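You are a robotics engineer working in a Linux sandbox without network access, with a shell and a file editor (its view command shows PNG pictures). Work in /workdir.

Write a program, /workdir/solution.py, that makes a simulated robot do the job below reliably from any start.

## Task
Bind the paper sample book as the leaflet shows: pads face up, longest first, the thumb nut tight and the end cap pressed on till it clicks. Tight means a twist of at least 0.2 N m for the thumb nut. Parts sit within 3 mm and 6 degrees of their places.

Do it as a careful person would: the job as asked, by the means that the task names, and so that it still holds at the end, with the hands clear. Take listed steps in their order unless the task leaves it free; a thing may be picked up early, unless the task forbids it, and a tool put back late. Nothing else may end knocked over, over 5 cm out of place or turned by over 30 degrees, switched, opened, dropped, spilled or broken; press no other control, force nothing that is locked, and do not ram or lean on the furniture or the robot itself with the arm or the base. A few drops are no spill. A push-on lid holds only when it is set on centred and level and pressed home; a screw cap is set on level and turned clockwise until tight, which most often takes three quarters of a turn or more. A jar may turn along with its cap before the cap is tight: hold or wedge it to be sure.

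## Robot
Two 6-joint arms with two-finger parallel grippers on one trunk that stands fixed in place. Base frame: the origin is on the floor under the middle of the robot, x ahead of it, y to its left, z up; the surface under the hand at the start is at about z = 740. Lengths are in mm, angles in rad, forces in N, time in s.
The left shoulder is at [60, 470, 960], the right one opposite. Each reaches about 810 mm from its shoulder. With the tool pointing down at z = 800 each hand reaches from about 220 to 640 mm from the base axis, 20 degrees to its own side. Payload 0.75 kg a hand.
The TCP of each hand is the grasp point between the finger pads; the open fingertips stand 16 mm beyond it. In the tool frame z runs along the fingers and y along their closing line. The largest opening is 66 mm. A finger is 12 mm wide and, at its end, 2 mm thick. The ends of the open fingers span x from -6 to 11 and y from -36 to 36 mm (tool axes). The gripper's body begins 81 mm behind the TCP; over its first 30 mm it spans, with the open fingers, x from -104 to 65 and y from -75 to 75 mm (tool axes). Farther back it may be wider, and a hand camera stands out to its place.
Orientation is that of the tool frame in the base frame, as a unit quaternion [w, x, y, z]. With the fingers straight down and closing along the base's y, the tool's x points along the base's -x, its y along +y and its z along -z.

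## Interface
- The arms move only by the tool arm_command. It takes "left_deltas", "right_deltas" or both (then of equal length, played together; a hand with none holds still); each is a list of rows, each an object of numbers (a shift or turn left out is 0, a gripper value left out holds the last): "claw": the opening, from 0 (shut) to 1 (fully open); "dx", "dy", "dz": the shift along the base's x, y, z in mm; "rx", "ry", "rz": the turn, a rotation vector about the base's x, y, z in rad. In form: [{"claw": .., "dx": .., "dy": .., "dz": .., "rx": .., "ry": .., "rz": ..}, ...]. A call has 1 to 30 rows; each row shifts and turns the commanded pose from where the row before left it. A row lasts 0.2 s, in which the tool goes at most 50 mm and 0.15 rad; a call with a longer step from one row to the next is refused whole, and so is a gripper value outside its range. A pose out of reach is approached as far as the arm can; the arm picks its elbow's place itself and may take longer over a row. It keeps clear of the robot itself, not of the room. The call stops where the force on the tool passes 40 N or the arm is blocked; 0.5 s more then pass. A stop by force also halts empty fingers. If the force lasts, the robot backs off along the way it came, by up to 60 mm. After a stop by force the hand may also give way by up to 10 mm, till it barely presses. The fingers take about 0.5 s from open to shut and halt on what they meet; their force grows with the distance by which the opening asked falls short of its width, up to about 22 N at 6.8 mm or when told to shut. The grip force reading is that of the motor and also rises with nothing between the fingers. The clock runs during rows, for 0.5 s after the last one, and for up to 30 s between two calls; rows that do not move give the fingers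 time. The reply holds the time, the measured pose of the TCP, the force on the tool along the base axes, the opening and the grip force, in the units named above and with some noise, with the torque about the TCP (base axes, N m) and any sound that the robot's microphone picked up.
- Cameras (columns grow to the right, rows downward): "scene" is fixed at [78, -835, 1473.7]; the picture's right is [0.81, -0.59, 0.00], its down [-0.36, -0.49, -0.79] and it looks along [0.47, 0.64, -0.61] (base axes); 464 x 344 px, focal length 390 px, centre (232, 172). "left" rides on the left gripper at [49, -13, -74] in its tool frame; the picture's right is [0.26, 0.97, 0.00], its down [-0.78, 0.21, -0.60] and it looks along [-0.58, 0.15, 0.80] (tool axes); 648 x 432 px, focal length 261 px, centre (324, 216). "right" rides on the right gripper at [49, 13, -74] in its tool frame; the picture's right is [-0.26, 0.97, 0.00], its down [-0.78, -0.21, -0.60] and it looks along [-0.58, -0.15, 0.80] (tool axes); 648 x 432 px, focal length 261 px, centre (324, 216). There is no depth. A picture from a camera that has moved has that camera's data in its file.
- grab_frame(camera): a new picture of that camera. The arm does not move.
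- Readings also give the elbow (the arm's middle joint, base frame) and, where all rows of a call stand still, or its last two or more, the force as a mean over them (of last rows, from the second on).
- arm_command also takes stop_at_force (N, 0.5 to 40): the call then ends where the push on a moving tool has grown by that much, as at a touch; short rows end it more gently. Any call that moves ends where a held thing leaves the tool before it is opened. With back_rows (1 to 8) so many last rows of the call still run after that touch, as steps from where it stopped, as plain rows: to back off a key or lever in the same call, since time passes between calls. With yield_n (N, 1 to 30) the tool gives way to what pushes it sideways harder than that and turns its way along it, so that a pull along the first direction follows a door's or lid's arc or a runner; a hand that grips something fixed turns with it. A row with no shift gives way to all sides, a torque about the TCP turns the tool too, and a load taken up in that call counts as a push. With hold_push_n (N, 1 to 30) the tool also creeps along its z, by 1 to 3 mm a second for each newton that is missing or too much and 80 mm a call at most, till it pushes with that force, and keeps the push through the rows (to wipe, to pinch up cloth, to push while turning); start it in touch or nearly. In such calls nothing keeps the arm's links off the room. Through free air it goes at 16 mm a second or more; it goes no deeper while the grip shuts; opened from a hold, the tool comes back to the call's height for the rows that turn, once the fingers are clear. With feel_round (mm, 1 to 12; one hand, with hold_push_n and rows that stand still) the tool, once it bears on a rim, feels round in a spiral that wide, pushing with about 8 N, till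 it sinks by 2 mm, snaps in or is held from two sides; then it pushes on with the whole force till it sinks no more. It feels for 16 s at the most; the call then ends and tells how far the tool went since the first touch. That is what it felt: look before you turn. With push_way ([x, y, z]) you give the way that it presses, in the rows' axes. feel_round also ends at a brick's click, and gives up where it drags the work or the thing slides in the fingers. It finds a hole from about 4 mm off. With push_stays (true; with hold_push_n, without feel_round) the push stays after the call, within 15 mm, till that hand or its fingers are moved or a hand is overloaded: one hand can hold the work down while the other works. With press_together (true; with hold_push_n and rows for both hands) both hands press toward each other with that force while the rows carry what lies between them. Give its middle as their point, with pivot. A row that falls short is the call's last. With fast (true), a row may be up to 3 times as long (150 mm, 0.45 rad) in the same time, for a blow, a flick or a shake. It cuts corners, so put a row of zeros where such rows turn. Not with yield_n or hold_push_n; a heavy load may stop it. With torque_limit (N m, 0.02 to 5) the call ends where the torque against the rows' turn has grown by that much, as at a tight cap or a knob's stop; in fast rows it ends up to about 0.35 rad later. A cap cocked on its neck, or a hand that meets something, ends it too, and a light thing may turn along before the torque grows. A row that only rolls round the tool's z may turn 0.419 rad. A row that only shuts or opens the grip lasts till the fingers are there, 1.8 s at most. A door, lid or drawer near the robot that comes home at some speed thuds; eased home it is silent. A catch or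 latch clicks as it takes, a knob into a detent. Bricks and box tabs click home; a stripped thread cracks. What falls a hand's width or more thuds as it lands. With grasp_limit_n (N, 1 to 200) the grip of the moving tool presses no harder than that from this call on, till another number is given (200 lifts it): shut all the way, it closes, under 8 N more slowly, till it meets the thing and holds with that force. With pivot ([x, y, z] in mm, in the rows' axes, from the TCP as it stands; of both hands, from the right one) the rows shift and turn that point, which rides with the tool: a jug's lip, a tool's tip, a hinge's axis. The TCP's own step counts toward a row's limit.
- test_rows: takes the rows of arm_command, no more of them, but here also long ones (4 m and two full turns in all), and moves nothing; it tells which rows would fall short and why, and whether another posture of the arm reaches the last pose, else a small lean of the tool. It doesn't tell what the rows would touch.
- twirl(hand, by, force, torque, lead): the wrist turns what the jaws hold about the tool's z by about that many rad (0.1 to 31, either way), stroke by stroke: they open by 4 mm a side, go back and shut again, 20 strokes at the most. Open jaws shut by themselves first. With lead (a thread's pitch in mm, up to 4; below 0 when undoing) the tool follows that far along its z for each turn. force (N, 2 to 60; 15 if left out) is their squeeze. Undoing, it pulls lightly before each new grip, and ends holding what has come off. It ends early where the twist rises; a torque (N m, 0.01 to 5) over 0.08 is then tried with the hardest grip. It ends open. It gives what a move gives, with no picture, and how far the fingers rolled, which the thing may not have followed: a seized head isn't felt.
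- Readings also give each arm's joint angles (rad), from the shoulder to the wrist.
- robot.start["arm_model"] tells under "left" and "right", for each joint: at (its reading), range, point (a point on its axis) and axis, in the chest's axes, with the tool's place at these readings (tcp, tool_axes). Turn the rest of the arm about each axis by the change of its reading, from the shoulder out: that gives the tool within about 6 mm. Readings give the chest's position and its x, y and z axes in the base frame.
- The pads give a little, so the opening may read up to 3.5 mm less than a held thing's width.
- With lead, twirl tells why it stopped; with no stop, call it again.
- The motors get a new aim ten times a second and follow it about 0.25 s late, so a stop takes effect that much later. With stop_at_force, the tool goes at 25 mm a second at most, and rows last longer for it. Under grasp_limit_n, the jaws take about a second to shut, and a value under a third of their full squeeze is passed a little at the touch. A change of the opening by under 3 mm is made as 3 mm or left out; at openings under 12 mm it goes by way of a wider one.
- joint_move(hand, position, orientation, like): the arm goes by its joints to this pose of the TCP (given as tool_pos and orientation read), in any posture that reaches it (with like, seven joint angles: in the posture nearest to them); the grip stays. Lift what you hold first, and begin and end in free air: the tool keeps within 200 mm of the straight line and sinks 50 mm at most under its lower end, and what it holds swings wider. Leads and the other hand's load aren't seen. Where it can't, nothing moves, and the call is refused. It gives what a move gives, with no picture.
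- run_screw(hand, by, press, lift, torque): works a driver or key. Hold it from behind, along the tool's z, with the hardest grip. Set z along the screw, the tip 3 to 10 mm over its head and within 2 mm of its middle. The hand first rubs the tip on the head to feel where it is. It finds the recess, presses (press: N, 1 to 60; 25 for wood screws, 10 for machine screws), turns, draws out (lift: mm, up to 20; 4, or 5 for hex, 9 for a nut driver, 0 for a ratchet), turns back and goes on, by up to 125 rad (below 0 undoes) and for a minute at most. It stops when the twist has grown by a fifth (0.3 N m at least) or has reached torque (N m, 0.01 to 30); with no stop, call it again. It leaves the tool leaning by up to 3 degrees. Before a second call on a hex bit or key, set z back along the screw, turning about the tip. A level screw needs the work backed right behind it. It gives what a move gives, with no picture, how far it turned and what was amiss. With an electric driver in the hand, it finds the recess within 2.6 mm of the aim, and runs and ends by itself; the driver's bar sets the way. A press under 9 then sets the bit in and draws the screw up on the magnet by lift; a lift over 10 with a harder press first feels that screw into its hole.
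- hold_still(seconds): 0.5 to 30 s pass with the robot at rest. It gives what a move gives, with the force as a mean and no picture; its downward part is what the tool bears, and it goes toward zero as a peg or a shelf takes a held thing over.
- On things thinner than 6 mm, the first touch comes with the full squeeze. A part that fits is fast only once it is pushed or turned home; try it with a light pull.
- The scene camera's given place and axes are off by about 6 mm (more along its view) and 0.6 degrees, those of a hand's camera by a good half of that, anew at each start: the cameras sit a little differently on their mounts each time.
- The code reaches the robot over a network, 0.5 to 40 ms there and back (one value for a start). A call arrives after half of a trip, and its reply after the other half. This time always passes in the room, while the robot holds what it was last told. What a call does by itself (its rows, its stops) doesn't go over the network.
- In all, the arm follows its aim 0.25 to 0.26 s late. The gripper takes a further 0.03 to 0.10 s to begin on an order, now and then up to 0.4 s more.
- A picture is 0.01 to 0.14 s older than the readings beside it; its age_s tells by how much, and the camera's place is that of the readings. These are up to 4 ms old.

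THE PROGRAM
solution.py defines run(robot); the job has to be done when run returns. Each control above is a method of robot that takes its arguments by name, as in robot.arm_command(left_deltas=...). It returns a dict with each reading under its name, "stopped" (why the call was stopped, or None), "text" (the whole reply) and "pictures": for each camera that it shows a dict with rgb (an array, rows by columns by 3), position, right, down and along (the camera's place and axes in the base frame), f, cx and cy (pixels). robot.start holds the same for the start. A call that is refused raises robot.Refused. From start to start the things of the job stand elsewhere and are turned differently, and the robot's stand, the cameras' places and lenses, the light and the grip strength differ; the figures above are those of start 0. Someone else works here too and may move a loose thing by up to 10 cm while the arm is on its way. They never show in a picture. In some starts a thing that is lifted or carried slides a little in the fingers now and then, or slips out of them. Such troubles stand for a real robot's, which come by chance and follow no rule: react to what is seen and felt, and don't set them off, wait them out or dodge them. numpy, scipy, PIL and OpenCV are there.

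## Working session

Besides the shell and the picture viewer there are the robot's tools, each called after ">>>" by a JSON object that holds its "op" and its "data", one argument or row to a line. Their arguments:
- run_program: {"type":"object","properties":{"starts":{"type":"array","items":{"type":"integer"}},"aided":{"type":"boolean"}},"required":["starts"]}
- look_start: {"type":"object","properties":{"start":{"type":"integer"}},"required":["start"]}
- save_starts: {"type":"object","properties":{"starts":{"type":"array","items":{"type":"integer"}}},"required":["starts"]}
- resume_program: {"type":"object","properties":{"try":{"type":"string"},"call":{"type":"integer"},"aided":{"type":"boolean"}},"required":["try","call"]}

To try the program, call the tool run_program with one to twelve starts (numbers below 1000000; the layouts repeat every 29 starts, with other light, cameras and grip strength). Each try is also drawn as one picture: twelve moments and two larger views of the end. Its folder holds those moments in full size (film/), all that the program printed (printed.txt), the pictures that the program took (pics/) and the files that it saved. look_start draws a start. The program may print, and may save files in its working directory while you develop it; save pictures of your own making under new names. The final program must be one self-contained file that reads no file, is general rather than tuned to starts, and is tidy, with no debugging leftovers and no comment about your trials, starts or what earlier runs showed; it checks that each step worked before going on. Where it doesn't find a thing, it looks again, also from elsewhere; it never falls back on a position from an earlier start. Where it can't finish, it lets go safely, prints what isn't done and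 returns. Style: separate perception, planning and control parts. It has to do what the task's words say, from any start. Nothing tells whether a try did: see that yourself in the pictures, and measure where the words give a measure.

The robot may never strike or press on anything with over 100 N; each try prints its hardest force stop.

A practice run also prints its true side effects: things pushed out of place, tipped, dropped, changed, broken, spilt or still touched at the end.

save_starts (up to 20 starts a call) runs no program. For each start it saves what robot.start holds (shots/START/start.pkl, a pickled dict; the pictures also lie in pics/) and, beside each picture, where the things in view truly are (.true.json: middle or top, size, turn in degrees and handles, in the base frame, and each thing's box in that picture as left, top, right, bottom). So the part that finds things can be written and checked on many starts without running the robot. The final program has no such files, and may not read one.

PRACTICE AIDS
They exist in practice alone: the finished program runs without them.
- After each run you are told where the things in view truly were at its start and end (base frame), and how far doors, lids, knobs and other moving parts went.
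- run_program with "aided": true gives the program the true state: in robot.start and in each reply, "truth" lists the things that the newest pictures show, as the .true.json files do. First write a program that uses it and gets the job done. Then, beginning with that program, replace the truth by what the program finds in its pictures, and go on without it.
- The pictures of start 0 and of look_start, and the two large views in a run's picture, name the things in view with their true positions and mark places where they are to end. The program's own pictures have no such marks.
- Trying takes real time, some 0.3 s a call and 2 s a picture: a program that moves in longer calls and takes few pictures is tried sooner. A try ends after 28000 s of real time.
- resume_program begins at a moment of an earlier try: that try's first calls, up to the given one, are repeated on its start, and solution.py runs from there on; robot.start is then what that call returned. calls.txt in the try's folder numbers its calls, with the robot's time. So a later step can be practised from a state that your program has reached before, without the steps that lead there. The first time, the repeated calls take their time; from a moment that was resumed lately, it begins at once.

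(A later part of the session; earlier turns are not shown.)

```bash
cd /workdir; cat src/p45_eyes.py src/p50_planning.py
```

```text
class Eyes:
    """Takes pictures and keeps the world up to date: loose things, held parts and bound ones."""

    def __init__(self, robot, world, arms):
        self.robot, self.world, self.arms = robot, world, arms
        self.bound = {}  # part: its pose on the stand
        self.floor = Floor()
        self.rails = np.zeros((0, 3))  # points on the rests near the part in work
        self.shots, self.whites = {}, {}
        for hand, arm in arms.items():
            shot = self.shots[hand] = robot.start["pictures"][hand]
            white = np.percentile(shot["rgb"][:150], 70, axis=(0, 1)).astype(np.float32)
            picture = Picture(shot, from_axes([shot["right"], shot["down"], shot["along"]], shot["position"]), white)
            self.whites[hand] = [white * picture.balance()]
            world.mounts[hand] = inverse(picture.fit_fingers(arm.tool(), arm.opening).pose) @ picture.camera

    def places(self):
        """All known (thing, pose) pairs."""
        poses = dict(self.world.poses)
        if STAND in poses:
            poses.update({part: poses[STAND] @ T for part, T in self.bound.items()})
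        poses.update({arm.held: arm.tool() @ arm.grip for arm in self.arms.values() if arm.held})
        return list(poses.items())

    def look_of(self, thing):
        slabs = [part for part in self.bound if part in SLABS]
        return loaded_stand(slabs[-1]) if thing is STAND and slabs else thing

    def screens(self, thing, arm, tool=None):
        """Gives, for a pose of the thing, the things that may hide it from this arm's camera."""
        fixed = [(arm.held, (arm.tool() if tool is None else tool) @ arm.grip)] if arm.held not in (None, thing) else []
        if thing is STAND:
            return lambda T: fixed + [(part, T @ seat) for part, seat in self.bound.items()]
        fixed += [(other, T) for other, T in self.places() if other is not thing and (other is STAND or other in self.bound)]
        return lambda T: fixed

    def view(self, arm):
        view = View(self.shots[arm.hand], arm.tool() @ self.world.mounts[arm.hand])
        view.mask_fingers(arm.tool(), arm.opening)
        return view

    def picture(self, arm):
        hand = arm.hand
        arm.come_to_rest()
        shot = self.robot.grab_frame(camera=hand)["pictures"][hand]
        self.world.moved(hand, arm.q)
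        white = np.median(self.whites[hand], axis=0)
        picture = Picture(shot, self.world.camera(hand), white)
        picture.mask_fingers(arm.tool(), arm.opening)
        if not arm.held:
            self.whites[hand].append(white * picture.balance())
        return picture

    def expected(self, arm, picture, thing):
        """A fit of a thing near where it is thought to be."""
        spread = self.world.spread(arm.hand, thing) + np.array([2.0] * 3 + [0.01] * 3)
        return picture.fit(self.look_of(thing), self.world.poses[thing], np.minimum(spread, [12.0] * 3 + [0.15] * 3),
                           self.screens(thing, arm))

    def accept(self, arm, picture, thing, sighting):
        self.world.observe(arm.hand, thing, sighting)
        picture.camera = self.world.camera(arm.hand)

    def locate(self, arm, picture, thing, strict=False):
        """Looks for a loose thing, first where it was and then, if it should show there, in the whole picture."""
        look, sighting, fallen = self.look_of(thing), None, thing in self.world.fallen
        if thing in self.world.poses:
            if picture.shows(carry(self.world.poses[thing], thing.body.rim)).mean() < (0.6 if strict else 0.1):
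                return False
            sighting = self.expected(arm, picture, thing)
        if fallen or not (sighting and (sighting.sure or sighting.score > 0.85)):
            elsewhere = picture.search(look, self.screens(thing, arm), 0.72 if strict and look is thing else 0.3, fallen)
            if elsewhere and thing is STAND and thing in self.world.poses:
                turned = abs(wrap(heading(elsewhere.pose) - heading(self.world.poses[thing])))
                elsewhere = elsewhere if turned < 2.4 else None  # else its ends are mixed up
            if elsewhere and not (sighting and sighting.merit > elsewhere.merit - 0.03):
                sighting = elsewhere
        if not (sighting and (sighting.sure if strict else sighting.fair)):
            return False
        self.accept(arm, picture, thing, sighting)
        return True

    def survey(self, arm, picture, things):
        for thing in things:
            if thing not in self.bound and all(thing is not other.held for other in self.arms.values()):
                self.locate(arm, picture, thing, strict=True)

    def confirm(self, arm, picture, thing):
        """Takes in a thing where it shows about where it was; tells whether it does."""
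        sighting = self.expected(arm, picture, thing)
        seen = bool(sighting and sighting.share > 0.06 and sighting.score > 0.75 - 0.15 * sighting.marks)
        if seen:
            self.accept(arm, picture, thing, sighting)
        return seen

    def follow_stand(self, arm, picture, pushed=(0.0, 0.0)):
        """Takes in where the stand has got to, which a part on its post may have pushed, as far as it shows."""
        far = length(pushed)
        if far > 1.5:
            self.world.poses[STAND] = self.world.poses[STAND] @ shift(*pushed)
        self.world.loosen(STAND, [0.7, 0.7, 0.0, 0.0, 0.0, 0.01 + far / 100.0])
        self.confirm(arm, picture, STAND)

    def measure_grip(self, arm, picture):
        """Finds how the held part sits in the fingers; only a clearly better fit shows that it has slid or turned."""
        part, tool = arm.held, arm.tool()
        pivot = tool @ shift(*FINGERTIP)
        kept, slid = [0.3] * 3 + [0.005] * 3, [2.5, 0.8, 2.5, 0.015, 0.02 if part.body.round else 0.06, 0.015]
        trials = [(np.zeros(3), kept), (np.zeros(3), slid)]
        if not part.body.round:
            trials += [((0.0, pitch, 0.0), slid) for pitch in (0.2, -0.2, 0.45, -0.45, 0.75, -0.75, 1.1, -1.1)]
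            trials += [(yaw * arm.grip[:3, 2], [2.5, 1.5, 2.5, 0.04, 0.06, 0.04]) for yaw in (0.06, -0.06, 0.14, -0.14)]
        best = None
        for turn, spread in trials:
            guess = pivot @ pose(rotation(turn)) @ inverse(pivot) @ tool @ arm.grip
            sighting = picture.fit(part, guess, spread, self.screens(part, arm), tool[:3, :3])
            if sighting and sighting.score > (best.score + 0.08 if best else 0.0):
                best = sighting
            if best and best.score > (0.92 if spread is kept else 0.8):
                break
        if best and best.fair:
            arm.grip = inverse(tool) @ best.pose
        return bool(best and best.fair)

    def on_stand(self, arm, picture, part, guess, spread):
        """The pose in the stand's frame in which a part is seen near a guess, if it is."""
        stand = self.world.poses[STAND]
        sighting = picture.fit(part, stand @ guess, spread, self.screens(part, arm))
        return inverse(stand) @ sighting.pose if sighting and sighting.score > 0.45 else None


# =============================================================================
# Planning: grasps, clearance, routes for the parts, and places to look from.
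# =============================================================================

FULL_OPENING = 66.0
DOWN = pose(np.diag([-1.0, 1.0, -1.0]))  # fingers straight down, the camera toward -x
TIP_CORNERS = np.array([[7.7, 0.0, 15.8], [-2.5, 0.0, 15.0]])
HAND_BODY = np.array([[-104.0, -75.0, -220.0], [65.0, 75.0, -81.0]])
CAMERA_BODY = np.array([[45.0, -40.0, -81.0], [72.0, 40.0, -68.0]])
HAND_CORNERS = np.array([[0.0, 75, -81], [0, -75, -81], [55, 0, -65], [-104, 0, -111], [-28, 0, -81], [0, 36, 10], [0, -36, 10]])
TRUNK = (192.0, 866.0)  # the robot keeps its hands ahead of this x while they are below this z
HOVER = 45.0
NUT_GRIP = 20.5  # height of the TCP over the nut's underside as it is turned


@dataclass(eq=False)
class Grasp:
    tool: np.ndarray  # in the part's frame
    width: float
    cost: float
    binding: bool  # whether the part can go on the posts in this grasp
    up: np.ndarray  # the part's direction that has to point up

    @property
    def opening(self):
        return min(FULL_OPENING, self.width + 18.0)


def grasps_for(part):
    """Edge grasps: the tool leans about its closing line, away from the camera's side if positive."""
    body, (long, wide, thick), middle = part.body, part.size, part.body.middle[2]
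    if body.round:
        holds = [(0.0, turn, wide, True) for turn in np.arange(24) * np.pi / 12]
    else:
        spots = [3.0, POST_PITCH / 2] + ([25.0] if part is PLATE else [body.middle[0], body.high[0] - 14.0])
        holds = [(x, turn, wide, x in spots[:2]) for x in spots for turn in (0.0, np.pi)]
        holds += [(body.middle[0], turn, long, False) for turn in (-np.pi / 2, np.pi / 2) if long < 60.0]
    quarters = range(4) if body.round else (0, 2) if part.labelled else (0,)  # by which the part may have tumbled
    grasps = []
    for (x, turn, width, binding), quarter, lean in product(holds, quarters, np.arange(-0.8, 0.7, 0.2).round(1)):
        if quarter:
            depth, cost, binding = min(4.0, thick / 2 - 0.3), 2.0 * (0.8 - abs(lean)), False
        else:
            depth = middle - (max(2.0, body.low[2] - 0.5) if body.round else 0.3)
            cost = 2.0 * (lean - 0.2 * (not body.round)) ** 2 + abs(x - body.middle[0]) / 60.0
            binding &= lean == 0.0 if body.round else abs(lean) < 0.5
        stance = shift(x, 0.0, middle) @ spin(2, turn) @ spin(1, quarter * np.pi / 2)
        aslant = spin(1, lean) @ DOWN @ shift(0.0 if body.round else -FINGERTIP[0])
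        back = (-depth - carry(aslant, TIP_CORNERS)[:, 2].min()) / np.cos(lean)
        grasps.append(Grasp(stance @ aslant @ shift(z=-back), width, cost, binding, stance[:3, 2]))
    return grasps


def strain(chain, tools, reserve=14.0):
    """How near tool poses come to the arm's limits and singularities; infinite beyond them."""
    q, spare = chain.solve(tools)
    corners = HAND_CORNERS @ np.swapaxes(tools[..., :3, :3], -1, -2) + tools[..., None, :3, 3]
    apart = np.minimum((corners[..., ::2] - TRUNK).max(axis=-1).min(axis=-1),
                       length(tools[..., :2, 3] - chain.base[:2, 3]) - 215.0)
    room = np.minimum(q - chain.limits[:, 0], chain.limits[:, 1] - q)
    room[..., 4] = np.minimum(room[..., 4], q[..., 4] - 0.2)
    cost = (np.exp(-np.maximum(room, 0.0) / 0.15).sum(axis=-1) + np.exp(-np.maximum(spare, 0.0) / 30.0)
            + np.exp(-np.maximum(apart, 0.0) / 15.0) + 0.2 * q[..., 3] ** 2)
    return np.where((room.min(axis=-1) > 0.025) & (spare > reserve) & (apart > 0.0) & (np.abs(q[..., 3]) < 2.0), cost, np.inf)


def clearance(tools, opening, points, shut=None, load=None):
    """Least distance from the hand at these poses to the points, the table and the leaflet at its back.

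    The fingers count from their opening to shut; load is a held part and its pose in the tool frame.
    """
    tools = tools.reshape(-1, 4, 4)
    corners = np.array(list(product(*HAND_BODY.T)) + list(product(*CAMERA_BODY.T)))
    if load:
        corners = np.vstack([corners, carry(load[1], np.array(list(product(*zip(load[0].body.low, load[0].body.high)))))])
    corners = corners @ tools[:, :3, :3].transpose(0, 2, 1) + tools[:, None, :3, 3]
    height = corners[..., 2] - TABLE
    least = np.minimum(height, 0.8 * (735.0 + 0.7 * height - corners[..., 0])).min(axis=1)
    if len(points) == 0:
        return least

    def outside(box, spots):
        return np.maximum(box[0] - spots, spots - box[1]).max(axis=-1)

    seen = (points.astype(np.float32) - tools[:, None, :3, 3]) @ tools[:, :3, :3]
    x, y, back = seen[..., 0], np.abs(seen[..., 1]), FINGERTIP[2] - seen[..., 2]
    inner = np.reshape(opening if shut is None else shut, (-1, 1)) / 2
    outer = np.reshape(opening, (-1, 1)) / 2 + 3.0
    fingers = np.max([-back, -3.0 - 0.36 * back - x, x - 8.0 - 0.2 * back, inner - y, y - outer - 0.43 * back], axis=0)
    gaps = [fingers, outside(HAND_BODY, seen), outside(CAMERA_BODY, seen)]
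    if load:
        gaps.append(load[0].body.outside(carry(inverse(load[1]), seen)))
    return np.minimum(least, np.min(gaps, axis=(0, 2)))


def backed(tools, distance):
    return tools @ shift(z=-distance)


def sight(target, turn, lean, distance, angle=0.3):
    """A tool pose whose camera has the target at a distance, and at an angle from the fingers' direction."""
    ahead = np.array([49.0 - distance * np.sin(angle), 0.0, -75.0 + distance * np.cos(angle)])
    return shift(*target) @ spin(2, turn) @ spin(1, lean) @ DOWN @ shift(*-ahead)


def release_height(part, grip=None):
    """A part is let go just over its seat, with the fingertips clear of that and the hand clear of the tall post."""
    tips = 0.0 if grip is None else carry(inverse(grip), TIP_CORNERS)[:, 2].min()
    return max(SEATS[part] + 1.5, 8.0) + max(0.0, -tips)


@dataclass
class Route:
    hand: str
    grasp: Grasp
    cost: float
    spot: np.ndarray = None  # where the part is put down on its way; None if it goes to the posts


@dataclass
class Pull:
    hand: str
    tool: np.ndarray  # with the fingertips on the part's top
    opening: float
    step: np.ndarray
    blocker: Thing  # what has to be taken out of the way first, if anything


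class Planner:
    def __init__(self, world, eyes):
        self.world, self.eyes = world, eyes
        self.grasps = {part: grasps_for(part) for part in PARTS + [POST]}
        self.setbacks = {}  # part: grasps that have failed on it where it lies
        self.overlooked = []

    def obstacles(self, without=(), near=None, within=260.0):
        places = [(thing, T) for thing, T in self.eyes.places() if thing not in (*without, *self.overlooked)]
        points = np.vstack([carry(T, solid.skin()) for thing, T in places for solid in thing.solids] + [np.zeros((0, 3))])
        return points if near is None else points[length(points[:, :2] - near[:2]) < within]

    def pick_costs(self, hand, part, T, points=None):
        """What each of a part's grasps costs a hand where the part lies at T, among obstacles if those are given."""
        chain, grasps = self.world.chain(hand), self.grasps[part]
        held = np.array([grasp.tool for grasp in grasps])
        tools = T @ held
        costs = strain(chain, tools) + 0.3 * strain(chain, backed(tools, HOVER), 6.0) + [grasp.cost for grasp in grasps]
        upward = np.array([grasp.up for grasp in grasps]) @ T[2, :3]
        costs[upward < upward.max() - 0.02] = np.inf
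        for failed in self.setbacks.get(part, []):
            costs += 2.0 * (np.abs(held[:, :3, 1] @ failed.tool[:3, 1]) > 0.9) + [grasp is failed for grasp in grasps]
        fit = np.flatnonzero(np.isfinite(costs))
        if len(fit) and points is not None:
            tools = tools[fit]
            openings, widths = np.array([[grasps[k].opening, grasps[k].width] for k in fit]).T
< truncated lines 288-316 >
... in (SLABS[0], PLATE, NUT))

    def route(self, part, hands, to_posts=True, favoured=None):
        """The cheapest way for one of the hands to take a part to the posts, or else to a handier spot."""
        stand, T, grasps = self.world.poses[STAND], self.world.poses[part], self.grasps[part]
        bonus = [2.0 * (grasp is favoured) for grasp in grasps]
        picks = {hand: self.pick_costs(hand, part, T, self.obstacles([part], T[:3, 3])) - bonus for hand in hands}
        routes = []
        for hand in hands if to_posts else ():
            costs = picks[hand] + self.bind_costs(hand, part, stand)
            routes.append(Route(hand, grasps[costs.argmin()], costs.min()))
        if all(route.cost > 12.0 for route in routes):
            spots, spot_costs = self.spots(part, T)
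            for hand in hands:
                for k in np.argsort(picks[hand])[:40]:
                    if 8.0 + picks[hand][k] < min([route.cost for route in routes] + [np.inf]) and len(spots):
                        cost, spot = self.landing(hand, part, inverse(grasps[k].tool), spots, spot_costs)
                        routes.append(Route(hand, grasps[k], 8.0 + picks[hand][k] + cost, spot))
        return min((route for route in routes if np.isfinite(route.cost)), key=lambda route: route.cost, default=None)

    def aside(self, arm):
        """Where to let go of the held part, as it now sits in the fingers; None if there is no room."""
        spots, costs = self.spots(arm.held, arm.tool())
        return self.landing(arm.hand, arm.held, arm.grip, spots, np.minimum(costs, 30.0))[1]

    def landing(self, hand, part, grip, spots, spot_costs):
        """The cost and the pose in which a hand best lets a part go on one of the spots.

        Where the hand cannot set it level, it stands tipped about the closing line and falls the rest.
        """
        hull, points, held = part.hull(), self.obstacles([part]), inverse(grip)
        steps = 9 if part.body.round else 6
        for tip in sorted(0.2 * np.arange(-steps, steps + 1), key=abs):
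            turn = pose(rotation(tip * grip[1, :3]))
            foot = hull[carry(turn, hull)[:, 2].argmin()]
            tipped = shift(*foot[:2]) @ turn @ shift(*-foot)
            tool = shift(z=TABLE) @ tipped @ held
            lift = max(0.0, TABLE - carry(tool, TIP_CORNERS)[:, 2].min(), 8.0 - clearance(tool, FULL_OPENING, [])[0])
            if lift < 5.0:
                poses = spots @ shift(z=lift) @ tipped
                costs = spot_costs + strain(self.world.chain(hand), poses @ held) + 4.0 * abs(tip) + lift / 3.0
                for k in np.argsort(costs)[:10]:
                    if np.isfinite(costs[k]) and clearance(poses[k] @ held, FULL_OPENING, points)[0] > 4.0:
                        return costs[k], poses[k]
        return np.inf, None

    def spots(self, part, near):
        """Free places on the table from which a hand can bind the part, and their costs."""
        body = part.body
        yaws = np.arange(12) * np.pi / 6
        spots = np.array([level(x, y, TABLE, yaw) for x in np.arange(260.0, 520.0, 24.0)
                          for y in np.arange(-480.0, 481.0, 24.0) for yaw in yaws]) @ shift(-body.middle[0])
        outline = body.skin()[::3] @ spots[:, :3, :3].transpose(0, 2, 1) + spots[:, None, :3, 3]
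        room = self.eyes.floor.room(outline, self.obstacles([part])).min(axis=1)
        spots, room = spots[room > 18.0], room[room > 18.0]
        costs = np.full(len(spots), np.inf)
        if STAND not in self.world.poses:
            return spots, costs
        for hand in self.world.nominal:
            bind = self.bind_costs(hand, part, self.world.poses[STAND])
            bind = np.minimum(bind, bind.min() + 9.0)  # in another grasp the hand has to move it once more
            for k in np.argsort(bind)[:1 if body.round else None]:
                if np.isfinite(bind[k]):
                    grasp = self.grasps[part][k]
                    costs = np.minimum(costs, bind[k] + grasp.cost + strain(self.world.chain(hand), spots @ grasp.tool, 20.0))
        costs += 4.0 * np.exp(-(room - 22.0) / 15.0) + length(spots[:, :2, 3] - near[:2, 3]) / 500.0
        costs += 3.0 * np.exp(-(length(spots[:, :2, 3] - self.world.poses[STAND][:2, 3]) - 60.0) / 30.0)
        return spots, costs

    def fingertips_on(self, part):
        """A hand and its pose with the fingertips on a part's top, if one reaches there."""
        T = self.world.poses[part]
        top = carry(T, part.body.middle + part.size[2] / 2 * UP)
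        hand = min(self.world.nominal, key=lambda h: length(top - self.world.nominal[h].base[:3, 3]))
        chain = self.world.chain(hand)
        outward = np.arctan2(*(top - chain.base[:3, 3])[1::-1])
        leans, turns = np.array(list(product(np.arange(-0.9, 0.0, 0.1), np.arange(-2, 4) * np.pi / 6))).T
        tools = shift(*top) @ spin(2, outward + turns) @ spin(1, leans) @ DOWN @ shift(*-TIP_CORNERS[0])
        costs = (3.0 * strain(chain, tools, 6.0) + strain(chain, shift(z=25.0) @ tools, 3.0) - leans + 0.5 * np.abs(turns)
                 + np.exp(-clearance(tools, 20.0, self.obstacles([part], top)) / 3.0))
        return (hand, tools[costs.argmin()]) if np.isfinite(costs.min()) else None

    def pull(self, part, staying=()):
        """For a part that no hand can take where it lies: how to slide it to where one can."""
        T, touch = self.world.poses[part], self.fingertips_on(part)
        middle, rim = carry(T, part.body.middle), carry(T, part.body.rim[::3])
        on_rest, opening = rim[:, 2].min() > REST - 6.0, 0.0 if part.body.round else 20.0
        ways = unit(T[:3, 1] * [[1, 1, 0], [-1, -1, 0]]) if on_rest else circle(12)
        loose = {other: carry(P, other.body.skin()) for other, P in self.world.poses.items()
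                 if other not in (part, STAND, *staying)}

        def gaps(step, points):
            return part.body.outside(carry(inverse(T), points - step) * [1, 1, 0])

        options = []
        for cleared, way in product(([], list(loose)), ways) if touch else ():
            points, cost = self.obstacles([part, *cleared], middle, 320.0), 4.0 * bool(cleared)
            for step in np.arange(8.0, 140.0, 8.0)[:, None] * way:
                hand_room = clearance(shift(*step) @ touch[1], opening, points[points[:, 2] > REST + 20.0])
                if hand_room[0] < 2.0 or (gaps(step, points) < np.minimum(6.0, gaps(0.0, points))).any():
                    break
                swept = (rim + step)[gaps(-step, rim) > 10.0]
                cost += 0.15 + (0.0 if on_rest else 0.3 * (self.eyes.floor.room(swept, points) < 3.0).sum())
                both = [self.pick_costs(touch[0], part, shift(*step - short * way) @ T, points).min() for short in (0.0, 7.0)]
                options.append((cost + max(both), step, cleared))
        cost, step, cleared = min(options, key=lambda option: option[0], default=(np.inf, None, []))
        blocker = min(cleared, key=lambda other: min(gaps(k * step, loose[other]).min() for k in (0.5, 1.0)), default=None)
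        return Pull(*touch, opening, step, blocker) if np.isfinite(cost) else None

    def hindered(self, part):
        """The tool poses that would take or slide a part, were the stand not there."""
        free = copy.copy(self)
        free.overlooked = [STAND, *self.eyes.bound]
        route = free.route(part, list(self.world.nominal), False)
        if route:
            return np.array([backed(self.world.poses[part] @ route.grasp.tool, back) for back in (0.0, HOVER)])
        pull = free.pull(part)
        return pull and np.array([shift(*share * pull.step) @ pull.tool for share in (0.0, 0.5, 1.0)])

    def serves(self, stand, wanted):
        """Whether a stand at this pose is well within reach and leaves room for the wanted tool poses, if any."""
        near = min(length(stand[:2, 3] - chain.base[:2, 3]) for chain in self.world.nominal.values())
        if wanted is None or near > 548.0:
            return near <= 548.0
        points = np.vstack([carry(stand, solid.skin()) for solid in STAND.solids])
        return (clearance(wanted, FULL_OPENING, points) >= np.minimum(20.0, clearance(wanted, FULL_OPENING, []))).all()

    def drag(self, wanted=None):
        """For a stand out of reach or in the way: a hand, its grasp on a post, the shift, and where the stand ends."""
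        stand = self.world.poses[STAND]
        loose = self.obstacles([STAND, *self.eyes.bound], stand[:3, 3], 400.0)
        outline = STAND.body.rim[::4]
        options = []
        for x, way in product((0.0, POST_PITCH), circle(24)):
            T, cost = stand, 0.0
            for step in range(1, 30):
                tail = carry(T, np.array([x + 120.0, 0.0, 0.0]))
                post = carry(stand, np.array([x, 0.0, 0.0])) + 8.0 * step * way
                T = level(*post, np.arctan2(*(tail - post)[1::-1])) @ shift(-x)
                spots = carry(T, outline)
                swept = spots[STAND.body.outside(carry(inverse(stand), spots)) > 12.0]
                cost += 0.1 + 0.03 * (self.eyes.floor.room(swept, loose) < 3.0).sum()
                if self.serves(T, wanted):
                    options.append((cost + abs(wrap(heading(T) - heading(stand))), x, 8.0 * step * way, T))
                    break
        stack = max([20.0] + [T[2, 3] + part.body.high[2] + 3.0 for part, T in self.eyes.bound.items()])
        for _, x, step, T in sorted(options, key=lambda option: option[0])[:20]:
            if x > 0.0 and stack > SHORT_POST - 15.0:
                continue
            post, points, choices = stand @ shift(x, 0.0, stack), self.obstacles(), []
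            points = points[POST.body.outside(carry(inverse(post), points)) > 1.0]
            for hand in self.world.nominal:
                costs = self.pick_costs(hand, POST, post, points) + self.pick_costs(hand, POST, shift(*step) @ post)
                costs -= [3.0 * abs((post @ grasp.tool)[:3, 1] @ unit(step)) for grasp in self.grasps[POST]]  # a jaw pushes it
                choices.append((costs.min(), hand, self.grasps[POST][costs.argmin()]))
            cost, hand, grasp = min(choices, key=lambda choice: choice[0])
            if np.isfinite(cost) and any(self.can_bind(hand, T) for hand in self.world.nominal):
                return hand, post @ grasp.tool, step, T
        return None

    def lifted(self, arm):
        """The tool pose that has a part just taken up in free air, off the posts if it hung on them."""
        tool, stand = arm.tool(), self.world.poses[STAND]
        posts = carry(inverse(tool @ arm.grip) @ stand, np.array([[0.0, 0.0, 0.0], [POST_PITCH, 0.0, 0.0]]))
        posts[:, 2] = 0.0
        if arm.held.body.outside(posts).min() < 0.0:
            return shift(z=stand[2, 3] + TALL_POST + 20.0 - (tool @ arm.grip)[2, 3]) @ tool
        for inward in (0.0, 6.0, 12.0):
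            lifted = shift(*inward * unit(arm.chain.base[:2, 3] - tool[:2, 3]), 35.0) @ tool
            if np.isfinite(strain(arm.chain, lifted)):
                break
        return lifted

    @staticmethod
    def raised(chain, tool, z, spare=6.0):
        """A tool pose lifted to a height, and drawn in as far as it must be to stay within reach."""
        T = shift(z=z - tool[2, 3]) @ tool
        T[:2, 3] += unit(chain.base[:2, 3] - T[:2, 3]) * max(0.0, spare - chain.solve(T)[1])
        return T

    def path(self, arm, goal):
        """Postures by which an arm gets to a goal posture without touching anything."""
        chain, points = arm.chain, self.obstacles([arm.held])
        load = arm.held and (arm.held, arm.grip)

        def room(a, b):
            count = int(np.abs(b - a).max() / 0.07) + 2
            tools = np.array([chain.tool(q) for q in np.linspace(a, b, count)])
            return clearance(tools, arm.opening, points, load=load).min()

        def high(q, z):
            T = chain.tool(q)
            if T[2, 3] > z - 10.0:
                return q
            up = chain.solve(self.raised(chain, T, z, 20.0))[0]
            return up if np.abs(up - q)[[3, 5]].max() < 0.8 else np.r_[up[:3], q[3:]]

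        wanted = min(25.0, room(arm.q, arm.q) - 3.0, room(goal, goal) - 3.0)
        for z in (0.0, 840.0, 890.0, 930.0, 970.0, 1020.0):
            first, last = high(arm.q, z), high(goal, z)
            for way in ([first, goal], [last, goal], [first, last, goal]):
                way = [b for a, b in zip([arm.q] + way, way) if a is not b]
                if all(room(a, b) >= wanted for a, b in zip([arm.q] + way, way)):
                    return way
        return way

    def views(self, arm, thing, near, tools=None, wide=False):
        """Tool poses from which a hand sees a thing well, the best and nearest to the pose near first."""
        chain, T = arm.chain, self.world.poses[thing]
        if tools is None:
            target = carry(T, np.array([14.0, 0.0, 50.0]) if thing is STAND else thing.body.middle)
            if near is not None and length(near[:2, 3] - target[:2]) < 90.0:
                target[:2] = (target[:2] + near[:2, 3]) / 2
            tools = np.array([sight(target, turn, lean, distance) for turn in np.arange(12) * np.pi / 6
                              for lean in (0.3, 0.0, -0.3) for distance in ((260.0, 330.0) if wide else (150.0, 200.0, 280.0))])
            tools = tools if near is None or wide else np.vstack([[backed(near, HOVER)], tools])
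        q = arm.q if near is None else chain.solve(near)[0]
        costs = 0.1 * strain(chain, tools) + 0.1 * length((chain.solve(tools)[0] - q) * [2, 2, 2, 1, 1, 1])
        load = arm.held and (arm.held, arm.grip)
        points = self.obstacles([arm.held], T[:3, 3], 400.0)
        view, rated = self.eyes.view(arm), []
        for k in np.argsort(costs)[:30]:
            if np.isfinite(costs[k]) and clearance(tools[k], arm.opening, points, load=load)[0] > 14.0:
                view.camera = tools[k] @ self.world.mounts[arm.hand]
                rated.append((costs[k] + view.doubt(self.eyes.look_of(thing), T, self.eyes.screens(thing, arm, tools[k])), k))
        return [tools[k] for _, k in sorted(rated)]

    def sweep(self, shifted=0.0, busy=()):
        """Hands and tool poses from which the whole table is seen, strip by strip; busy hands are the last choice."""
        rows = (300.0, 400.0, 500.0, 600.0, 700.0)
        for usual, y, xs in (("left", 230.0, rows), ("right", -110.0, rows[::-1]), ("right", -460.0, rows)):
            for x in xs:
                target = np.array([x + shifted, y + shifted, TABLE])
                tools = np.array([sight(target, shifted / 150.0, lean, 410.0, 0.2) for lean in np.arange(0.2, -0.7, -0.1)])
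                for hand in sorted(self.world.nominal, key=lambda hand: (hand in busy, hand != usual)):
                    costs = strain(self.world.chain(hand), tools) + 0.15 * np.arange(len(tools))
                    if np.isfinite(costs.min()):
                        yield hand, tools[costs.argmin()]
                        break
```

```bash
cd /workdir; sed -n 148,190p src/p50_planning.py; cat src/p60_control.py
```

```text
        costs = strain(chain, tools) + 0.3 * strain(chain, backed(tools, HOVER), 6.0) + [grasp.cost for grasp in grasps]
        upward = np.array([grasp.up for grasp in grasps]) @ T[2, :3]
        costs[upward < upward.max() - 0.02] = np.inf
        for failed in self.setbacks.get(part, []):
            costs += 2.0 * (np.abs(held[:, :3, 1] @ failed.tool[:3, 1]) > 0.9) + [grasp is failed for grasp in grasps]
        fit = np.flatnonzero(np.isfinite(costs))
        if len(fit) and points is not None:
            tools = tools[fit]
            openings, widths = np.array([[grasps[k].opening, grasps[k].width] for k in fit]).T
            foot = carry(T, part.hull())[:, 2].min()
            room = clearance(tools, openings, points if foot > REST - 6.0 else np.vstack([points, self.eyes.rails]), widths)
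            tips = (tools[:, 2, :3] @ TIP_CORNERS.T).min(axis=1) + tools[:, 2, 3] - np.abs(tools[:, 2, 1]) * openings / 2
            sunk = np.maximum(0.0, min(TABLE, foot) - tips)
            costs[fit] += np.where((room > 1.0) & (sunk < 2.6), 4.0 * np.exp(-np.abs(room) / 4.0) + 1.5 * sunk, np.inf)
        return costs

    def bind_costs(self, hand, part, stand):
        """What it costs a hand to bring a part down the posts in each of its grasps."""
        chain, grasps = self.world.chain(hand), self.grasps[part]
        held = np.array([grasp.tool for grasp in grasps])
        costs = np.where([grasp.binding for grasp in grasps], 0.0, np.inf)
        for height in (release_height(part), TALL_POST + 25.0):
            if part.body.round:
                costs += strain(chain, self.upright(hand, carry(stand, height * UP) + held[0, 2, 3] * UP, 0.0))
            else:
                costs += strain(chain, stand @ shift(z=height) @ held)
        if not part.body.round:
            costs += 1.5 * (held[:, 0, 0] > 0)  # the tall post is best seen on the camera's side
            costs += (held @ np.r_[FINGERTIP, 1.0])[:, 0] / 8.0  # a touch on the post tilts a part that is held far from it
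        return costs

    def upright(self, hand, point, roll):
        """The tool straight down at a point, with its last joint at the given angle."""
        T = shift(*point) @ DOWN
        return T @ spin(2, roll - self.world.chain(hand).solve(T)[0][5])

    def can_bind(self, hand, stand):
        return all(np.isfinite(self.bind_costs(hand, part, stand)).any() for part in (SLABS[0], PLATE, NUT))

    def route(self, part, hands, to_posts=True, favoured=None):
        """The cheapest way for one of the hands to take a part to the posts, or else to a handier spot."""
        stand, T, grasps = self.world.poses[STAND], self.world.poses[part], self.grasps[part]
        bonus = [2.0 * (grasp is favoured) for grasp in grasps]


# =============================================================================
# Control: one soft arm, moved to true poses with its joints' friction made up for.
# =============================================================================

ROW_TIME = 0.2
# Per joint: how far the command lies beyond the joint at rest, and the half width of its friction band.
FRICTION = np.array([[0.0, 2.5], [-20.0, 18.0], [-5.0, 4.5], [0.0, 3.0], [-3.0, 3.5], [0.0, 3.0]]) * 1e-3
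SLIP = np.array([1.5, 2.0, 3.5, 3.0, 3.5, 3.0]) * 1e-3  # how far from that a joint may come to rest


class Dropped(Exception):
    """The held part has left the fingers."""


class Arm:
    def __init__(self, robot, hand, world):
        self.robot, self.hand, self.world = robot, hand, world
        self.nominal = world.nominal[hand]
        self.held, self.grip = None, None  # the part in the fingers and its pose in the tool frame
        self.heard = ""
        self.lag = FRICTION.copy()
        self.lag_doubt = np.array([np.diag(d) ** 2 for d in ([2, 1], [8, 4], [4, 1.5], [2, 1], [3, 1], [2, 1])]) * 1e-6
        self.read(robot.start)
        self.command = self.nominal.tool(self.q)
        self.synced = False  # whether the robot's commanded pose is known to be that
        self.swaying = False

    def read(self, reply):
        """Takes as joint angles those that best agree with both the read angles and the read tool pose."""
        w, x, y, z = reply[self.hand + "_orientation"]
        read = pose(Rotation.from_quat([x, y, z, w]).as_matrix(), reply[self.hand + "_tool_pos"])
        q = self.nominal.angles(reply[self.hand + "_joint angles"])
        weights = np.repeat([1 / 0.15, 1 / 0.0007], 3)
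        A = np.vstack([self.nominal.jacobian(q) * weights[:, None], np.eye(6) / 0.0006])
        b = np.r_[difference(read, self.nominal.tool(q)) * weights, np.zeros(6)]
        self.q = q + np.linalg.lstsq(A, b, rcond=None)[0]
        self.opening = reply[self.hand + "_grip_width"]
        self.reply = reply
        self.heard += str(reply.get("heard", ""))

    def take(self, reply, guided=False):
        """Takes in the reply to a motion, which the robot may have guided by force; tells whether it ran through."""
        self.read(reply)
        if reply["stopped"] or guided:
            self.command, self.synced = self.nominal.tool(self.q), False
        if self.held and self.opening < min(self.held.size[:2]) - 8.0:
            raise Dropped(self)
        return not reply["stopped"]

    @property
    def chain(self):
        return self.world.chain(self.hand)

    def tool(self):
        return self.chain.tool(self.q)

    def aim(self, q, way):
        return q + self.lag[:, 0] + way * self.lag[:, 1]

    def learn(self, aim, way):
        """Updates the friction model from where a free move has ended."""
        for j, doubt in enumerate(self.lag_doubt):
            doubt += np.diag([0.0005, 0.0]) ** 2
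            if way[j]:
                h = np.array([1.0, way[j]])
                variance = h @ doubt @ h + SLIP[j] ** 2
                surprise = np.clip(aim[j] - self.q[j] - h @ self.lag[j], -3.0 * variance ** 0.5, 3.0 * variance ** 0.5)
                gain = doubt @ h / variance
                self.lag[j] += gain * surprise
                doubt -= np.outer(gain, h @ doubt)
        self.lag[:, 1] = np.clip(self.lag[:, 1], 0.4 * FRICTION[:, 1], 2.0 * FRICTION[:, 1])

    def swing(self, q, splits=2):
        """Goes by the joints to a posture; this also sets the commanded pose anew."""
        way = np.where(np.abs(q - self.q) > 0.02, np.sign(q - self.q), 0.0)
        way[1] = -1.0 * way.any()  # the shoulder may end on either side of its friction: rather too high than too low
        aim = np.clip(self.aim(q, way), *self.nominal.limits.T)
        command, far = self.nominal.tool(aim), np.abs(q - self.q)[1:3].sum()
        x, y, z, w = Rotation.from_matrix(command[:3, :3]).as_quat().tolist()
        try:
            reply = self.robot.joint_move(hand=self.hand, position=command[:3, 3].tolist(), orientation=[w, x, y, z],
                                          like=self.nominal.reading(aim))
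        except self.robot.Refused:
            return splits > 0 and self.swing((self.q + q) / 2, splits - 1) and self.swing(q, splits - 1)
        self.command, self.synced, self.swaying = command, True, True
        self.lag_doubt[:, 0, 0] += (0.5 * SLIP) ** 2
        self.lag_doubt[1] += (0.015 * far) ** 2 * np.array([[1.0, -0.7], [-0.7, 1.0]])
        return self.take(reply)

    def come_to_rest(self):
        if self.swaying:
            self.swaying = False
            self.take(self.robot.hold_still(seconds=0.5))

    def relax(self, push=0.0):
        """Takes the load off the joints' friction, but for a share of it by which the shoulder pushes down."""
        self.follow([self.q], False, push * np.eye(6)[1])

    def move(self, goal, speed=80.0, free=True):
        """Moves the tool along a straight line; free tells that it should touch nothing."""
        chain, start = self.chain, self.tool()
        gap = difference(goal, start)
        count = int(max(length(gap[:3]), 200.0 * length(gap[3:])) / (speed * ROW_TIME)) + 1
        self.follow([chain.solve(blend(start, goal, (k + 1) / count))[0] for k in range(count)], free)
        return difference(self.tool(), goal)

    def turn(self, turns, speed=30.0, free=True):
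        """Turns some joints and leaves the others to their friction, which is the finest way to move."""
        count = int(length(self.chain.jacobian(self.q)[:3] @ turns) / (speed * ROW_TIME)) + 1
        self.follow(list(np.linspace(self.q, self.q + turns, count + 1)[1:]), free)

    def roll(self, angle, step=0.14, **options):
        """Turns the last joint's command on, and no other; tells whether nothing stopped it."""
        step = step if self.synced else min(step, 0.14)
        count = int(abs(angle) / step) + 1
        row = dict(zip(("rx", "ry", "rz"), (self.command[:3, 2] * angle / count).tolist()))
        self.command = self.command @ spin(2, angle)
        return self.send([row] * count + [{"dz": 0.0}], **options)

    def twist(self):
        """The torque with which what is held resists a clockwise turn."""
        return -np.dot(self.reply[self.hand + "_ft_torque"], self.nominal.tool(self.q)[:3, 2])

    def press(self, force):
        """Pushes along the fingers for a while."""
        self.send([{"dz": 0.0}] * 12, hold_push_n=force)

    def feel_round(self):
        """Feels in a small spiral for the place where what is held sinks."""
        self.send([{"dz": 0.0}] * 3, hold_push_n=8.0, feel_round=4.0, push_way=[0.0, 0.0, -1.0])

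    def lower(self, drop, speed=20.0):
        """Lowers the tool by the shoulder alone."""
        self.turn(np.eye(6)[1] * -drop / self.chain.jacobian(self.q)[2, 1], speed, free=False)

    def turns_to(self, goal, point):
        """Turns of the shoulder and the wrist that put a point of the tool, and its roll, as at a goal pose."""
        chain, q, joints = self.chain, self.q.copy(), [1, 3, 4, 5]
        for _ in range(3):
            tool, J = chain.tool(q), chain.jacobian(q)
            J[:3] += np.cross(J[3:].T, tool[:3, :3] @ point).T
            miss = np.r_[carry(goal, point) - carry(tool, point), difference(goal, tool)[5]]
            q[joints] += np.linalg.solve(J[[0, 1, 2, 5]][:, joints], miss)
        return q - self.q

    def follow(self, postures, free, sense=0.0):
        """Goes through postures, one a row; sense tells which way joints that stay are to push."""
        if not self.synced:
            self.swing(self.q, 0)
        steps = np.diff([self.q] + postures, axis=0)
        ways = np.where(np.abs(steps) > 3e-4 / len(steps), np.sign(steps), sense)
        aims = [self.aim(self.q, 0.8 * ways[0])] + [self.aim(q, way) for q, way in zip(postures, ways)]
        rows = []
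        for aim in aims:
            command = self.nominal.tool(aim)
            step = difference(command, self.command)
            parts = int(max(length(step[:3]) / 49.0, length(step[3:]) / 0.148)) + 1
            rows += [dict(zip(("dx", "dy", "dz", "rx", "ry", "rz"), (step / parts).tolist()))] * parts
            self.command = command
        ended = self.send(rows + [{"dz": 0.0}])
        if ended and free and self.synced and self.nominal.solve(self.command)[1] > 20.0:
            self.learn(aims[-1], ways[-1])

    def send(self, rows, **options):
        """Plays rows; tells whether all of them ran."""
        self.swaying = False
        return all(self.take(self.robot.arm_command(**{self.hand + "_deltas": rows[first:first + 30]}, **options),
                             "hold_push_n" in options) for first in range(0, len(rows), 30))

    def set_opening(self, opening):
        for _ in range(2):  # fingertips that rub on something may halt the call, which then eases the arm
            if self.send([{"claw": float(np.clip(opening / FULL_OPENING, 0.0, 1.0))}]):
                break
```

```bash
cd /workdir; sed -n 1,300p src/p70_task.py
```

```text
# =============================================================================
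# The job: each step is tried, checked, and tried again where it went wrong.
# =============================================================================

PARKED = {"left": shift(290.0, 500.0, 1000.0) @ DOWN, "right": shift(290.0, -500.0, 1000.0) @ DOWN}
STROKE = 1.5 * np.pi  # an odd number of quarter turns, so that each new grip centres the nut the other way
TIGHT = 0.3  # N m; half as much again as is asked for, since the readings are rough


class Stuck(Exception):
    """The job cannot go on."""


class Binder:
    def __init__(self, robot):
        start = robot.start
        self.robot = robot
        self.world = World({hand: Chain(start["arm_model"][hand], start["chest position"]) for hand in PARKED})
        self.arms = {hand: Arm(robot, hand, self.world) for hand in PARKED}
        self.eyes = Eyes(robot, self.world, self.arms)
        self.planner = Planner(self.world, self.eyes)
        self.to_do = list(PARTS)
        self.presses = dict.fromkeys(PARTS, 12.0)  # how far under a part's top the soft arm aims to slide it

    # ----- getting about -----

    def travel(self, arm, tool, slack=8.0):
        for _ in range(3):
            if all(arm.swing(q) for q in self.planner.path(arm, arm.chain.solve(tool)[0])):
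                if length(difference(arm.tool(), tool)[:3]) > slack:
                    arm.move(tool, 120.0, free=False)
                return
            arm.move(self.planner.raised(arm.chain, arm.tool(), arm.tool()[2, 3] + 50.0), free=False)
        raise Stuck(f"the {arm.hand} arm's way is blocked")

    def rise(self, arm):
        """Goes straight up till the hand, and what it holds, is above the posts."""
        top = TABLE + BASE + TALL_POST + 36.0
        if arm.tool()[2, 3] < top - 3.0:
            arm.move(self.planner.raised(arm.chain, arm.tool(), top), 120.0, free=False)

    def park(self, arm):
        if length(arm.tool()[:3, 3] - PARKED[arm.hand][:3, 3]) > 60.0:
            self.travel(arm, PARKED[arm.hand], 50.0)

    def use(self, hand):
        """The arm to work with, once the other is out of its way."""
        for arm in self.arms.values():
            if arm.hand != hand:
                self.park(arm)
        return self.arms[hand]

    def let_go(self, arm, opening=FULL_OPENING):
        arm.held = None
        arm.set_opening(opening)

    # ----- finding things -----

    def sweep(self, wanted, shifted=0.0, whole=False):
        """Looks over the table, strip by strip, till the wanted things are found."""
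        taken = []
        for hand, tool in self.planner.sweep(shifted, [arm.hand for arm in self.arms.values() if arm.held]):
            arm = self.use(hand)
            self.travel(arm, tool, 50.0)
            picture = self.eyes.picture(arm)
            self.eyes.survey(arm, picture, THINGS)
            taken += [] if arm.held else [(arm, arm.q, picture)]
            if not whole and all(thing in self.world.poses for thing in wanted):
                break
        for arm, q, picture in taken:
            picture.camera = arm.chain.tool(q) @ self.world.mounts[arm.hand]
            self.eyes.floor.note(picture)

    def find(self, thing):
        for shifted in (0.0, 60.0, -45.0):
            if thing not in self.world.poses:
                self.sweep([thing], shifted)
            if thing not in self.world.poses and thing is not STAND:
                self.world.fallen.add(thing)
        if thing not in self.world.poses:
            raise Stuck(f"the {thing.name} is nowhere to be seen")

    def looks(self, arm, thing, near=None, close=True):
        """Pictures that show a thing: a close one, then two from farther off and from different sides."""
        if not arm.held and arm.opening < FULL_OPENING - 5.0:
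            arm.set_opening(FULL_OPENING)
        tried = []
        for wide in (False, True, True)[not close:]:
            views = [T for T in self.planner.views(arm, thing, near, wide=wide)
                     if all(length(difference(T, other)[3:]) > 0.9 for other in tried)]
            if views:
                tried += views[:wide]
                self.travel(arm, views[0])
                picture = self.eyes.picture(arm)
                if self.eyes.locate(arm, picture, thing, strict=wide):
                    yield picture

    def inspect(self, arm, thing, near=None, close=True):
        """A picture that shows a thing; without one, the thing counts as lost."""
        picture = next(self.looks(arm, thing, near, close), None)
        if picture is None:
            self.world.forget(thing)
        return picture

    def seek(self, arm, part, last):
        """Looks for a part that has fallen from a pose."""
        self.world.fallen.add(part)
        self.world.put(part, level(*last[:2, 3], TABLE, heading(last)), World.UNKNOWN)
        self.inspect(arm, part, close=False)

    # ----- moving things -----

    def haul(self, arm, goal):
        """Moves against a drag, which makes the soft arm trail."""
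        trail = arm.move(goal, 40.0, free=False)[:2]
        if 3.0 < length(trail) < 25.0:
            arm.move(shift(*-trail) @ goal, 40.0, free=False)

    def bring_stand(self):
        """Makes sure that a hand reaches the posts."""
        for _ in range(5):
            self.find(STAND)
            if any(self.planner.can_bind(hand, self.world.poses[STAND]) for hand in self.arms):
                return
            if not self.move_stand():
                break
        raise Stuck("the stand's posts are out of reach")

    def move_stand(self, wanted=None):
        """Drags the stand within reach, and clear of wanted tool poses; tells whether there is a way to."""
        plan = self.planner.drag(wanted)
        if plan is None:
            return False
        arm = self.use(plan[0])
        if self.inspect(arm, STAND, plan[1]):
            plan = self.planner.drag(wanted)
            if plan and plan[0] == arm.hand:
                self.drag_stand(arm, *plan[1:])
        return True

    def drag_stand(self, arm, tool, step, end):
        arm.set_opening(24.0)
        self.travel(arm, backed(tool, HOVER))
        self.straddle(arm, tool)
        arm.set_opening(0.0)
        if arm.opening > POST.size[0] / 2:
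            self.haul(arm, shift(*step) @ arm.tool())
            self.world.put(STAND, end, [5.0, 5.0, 1.0, 0.01, 0.01, 0.5])
        arm.set_opening(24.0)
        arm.move(backed(arm.tool(), HOVER), free=False)
        self.inspect(arm, STAND)

    def look_round(self, arm, part, near):
        """A picture of a part, in which its neighbours and the rests about it are found too."""
        picture = self.inspect(arm, part, near)
        if picture:
            self.eyes.survey(arm, picture, [thing for thing in self.world.poses if thing is not part])
            self.eyes.rails = picture.rails()
        return picture

    def free(self, part, waiting):
        """Sees to a part that no hand can take: the stand gets out of its way, or it is slid to a better place."""
        if part.body.round or self.planner.pull(part, waiting) is None:
            wanted = self.planner.hindered(part)
            if wanted is not None and not self.planner.serves(self.world.poses[STAND], wanted) and self.move_stand(wanted):
                return
        touch = self.planner.fingertips_on(part)
        if touch is None:
            raise Stuck(f"the {part.name} is out of reach")
        arm, before = self.use(touch[0]), self.world.poses[part]
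        if self.look_round(arm, part, touch[1]) and length(difference(self.world.poses[part], before)[:2]) < 20.0:
            plan = self.planner.pull(part, waiting)
            if plan and plan.blocker:
                self.attempt(plan.blocker, (*waiting, part))
            elif plan and plan.hand == arm.hand:
                self.pull(arm, part, plan)

    def pull(self, arm, part, plan):
        """Slides a part with the fingertips on its top; where they slip, they press harder the next time."""
        goal = shift(*plan.step) @ self.world.poses[part]
        arm.set_opening(plan.opening)
        self.travel(arm, shift(z=25.0) @ plan.tool)
        arm.move(shift(z=8.0) @ plan.tool, 50.0)
        arm.move(shift(z=-3.0) @ plan.tool, 30.0, free=False)
        self.haul(arm, shift(*plan.step) @ shift(z=-self.presses[part]) @ plan.tool)
        arm.move(shift(z=30.0) @ arm.tool(), free=False)
        self.world.put(part, goal, [8.0, 8.0, 1.0, 0.01, 0.01, 0.1])
        self.planner.setbacks.pop(part, None)
        if self.inspect(arm, part) and length(difference(self.world.poses[part], goal)[:2]) > length(plan.step) / 2:
            self.presses[part] = min(self.presses[part] + 6.0, 24.0)

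    def approach(self, arm, part, route, to_posts):
        """Goes over a part and looks at it and its neighbours from there; gives the route that then holds."""
        if not self.look_round(arm, part, self.world.poses[part] @ route.grasp.tool):
            return None
        for _ in range(4):
            route = self.planner.route(part, [arm.hand], to_posts, route.grasp)
            if route is None:
                break
            hover = backed(self.world.poses[part] @ route.grasp.tool, HOVER)
            gap = difference(hover, arm.tool())
            if length(gap[:3]) < 25.0 and length(gap[3:]) < 0.2:
                return route
            self.travel(arm, hover)
            if not self.eyes.locate(arm, self.eyes.picture(arm), part):
                return route
        return None

    def straddle(self, arm, tool):
        """Brings the open fingers down round a part; tells whether they got there."""
        if length(arm.move(backed(tool, 14.0))[:3]) > 15.0:
            return False
        for _ in range(3):
            if length(arm.move(backed(tool, 7.0), 40.0)[:2]) < 2.0:
                break
        high = arm.move(tool, 30.0, free=False)[2]
        if high > 1.0:
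            arm.lower(min(high, 6.0))
        return (arm.tool() - tool)[2, 3] < 3.5

    def pick(self, arm, part, grasp):
        """Takes up a part; tells whether it sits in the fingers."""
        lay = self.world.poses[part]
        tool = lay @ grasp.tool
        if grasp.opening < arm.opening - 3.0:
            arm.set_opening(grasp.opening)
        if self.straddle(arm, tool):
            arm.set_opening(0.0)
            if -2.5 < grasp.width - arm.opening < 5.0:
                self.world.forget(part)
                self.world.floors[part] = TABLE
                arm.held, arm.grip = part, inverse(arm.tool()) @ lay
                arm.grip[1, 3] = inverse(grasp.tool)[1, 3]
                arm.move(self.planner.lifted(arm), free=False)
                if self.eyes.measure_grip(arm, self.eyes.picture(arm)) or part.body.round:
                    self.planner.setbacks.pop(part, None)
                    return True
                arm.move(tool, 40.0, free=False)
            self.let_go(arm, grasp.opening)
        arm.move(backed(tool, HOVER), free=False)
        self.world.put(part, lay, [8.0] * 3 + [0.1] * 3)
        self.planner.setbacks.setdefault(part, []).append(grasp)
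        return False

    def put_down(self, arm, spot):
        part = arm.held
        self.travel(arm, shift(z=35.0) @ spot @ inverse(arm.grip))
        self.eyes.measure_grip(arm, self.eyes.picture(arm))
        arm.move(shift(z=10.0) @ spot @ inverse(arm.grip))
        arm.move(shift(z=0.3) @ spot @ inverse(arm.grip), 30.0, free=False)
        self.world.put(part, arm.tool() @ arm.grip, [3.0] * 3 + [0.03] * 3)
        self.let_go(arm, arm.opening + 20.0)
        arm.move(backed(arm.tool(), HOVER), free=False)
        if slope(spot) > 0.1 or part in self.world.fallen:
            self.seek(arm, part, spot)

    def set_aside(self, arm):
        """Puts the held part down on a free spot, so that it can be taken anew."""
        self.rise(arm)
        spot = self.planner.aside(self.use(arm.hand))
        if spot is None:
            raise Stuck(f"there is no room to put the {arm.held.name} down")
        self.put_down(arm, spot)

    # ----- binding -----

    def over_posts(self, arm, height, aside=(0.0, 0.0), turn=0.0):
        """The tool pose that has the held part in line with the posts, at a height over the base."""
        seat = self.world.poses[STAND] @ level(*aside, height, turn)
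        if arm.held.body.round:
            return self.planner.upright(arm.hand, seat[:3, 3], 0.0) @ shift(*-arm.grip[:3, 3])
        return seat @ inverse(arm.grip)

    def offset(self, arm):
        """The held part's pose in the stand's frame."""
        return inverse(self.world.poses[STAND]) @ arm.tool() @ arm.grip

    def on_post(self, arm, height=TALL_POST - 2.3, hole=0):
        """Whether the tall post passes through the held part, and one of its holes is below a height."""
        T = self.offset(arm)
        return (length(T[:2, 3]) < min(9.0, 0.45 * arm.held.size[1]) and slope(T) < 0.2
                and T[2, 3] + hole * POST_PITCH * T[2, 0] < height)

    def reached(self, arm, height, hole=0):
        """Looks whether the held part has got down the posts to a height, and where that has left the stand."""
        picture = self.eyes.picture(arm)
        self.eyes.measure_grip(arm, picture)
        self.eyes.follow_stand(arm, picture, self.offset(arm)[:2, 3] * self.on_post(arm))
        return self.on_post(arm, height + 2.2, hole)

    def aim(self, arm):
        """Sees the stand and the held part in one picture, from just beside the posts; tells whether it can go on."""
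        for attempt in range(6):
            tools = np.array([self.over_posts(arm, TALL_POST + high, far * way[:2])
                              for high in (22.0, 36.0) for far in (14.0, 28.0, 45.0, 70.0) for way in circle(8)])
            views = self.planner.views(arm, STAND, self.over_posts(arm, TALL_POST), tools)
            if not views:
                break
```

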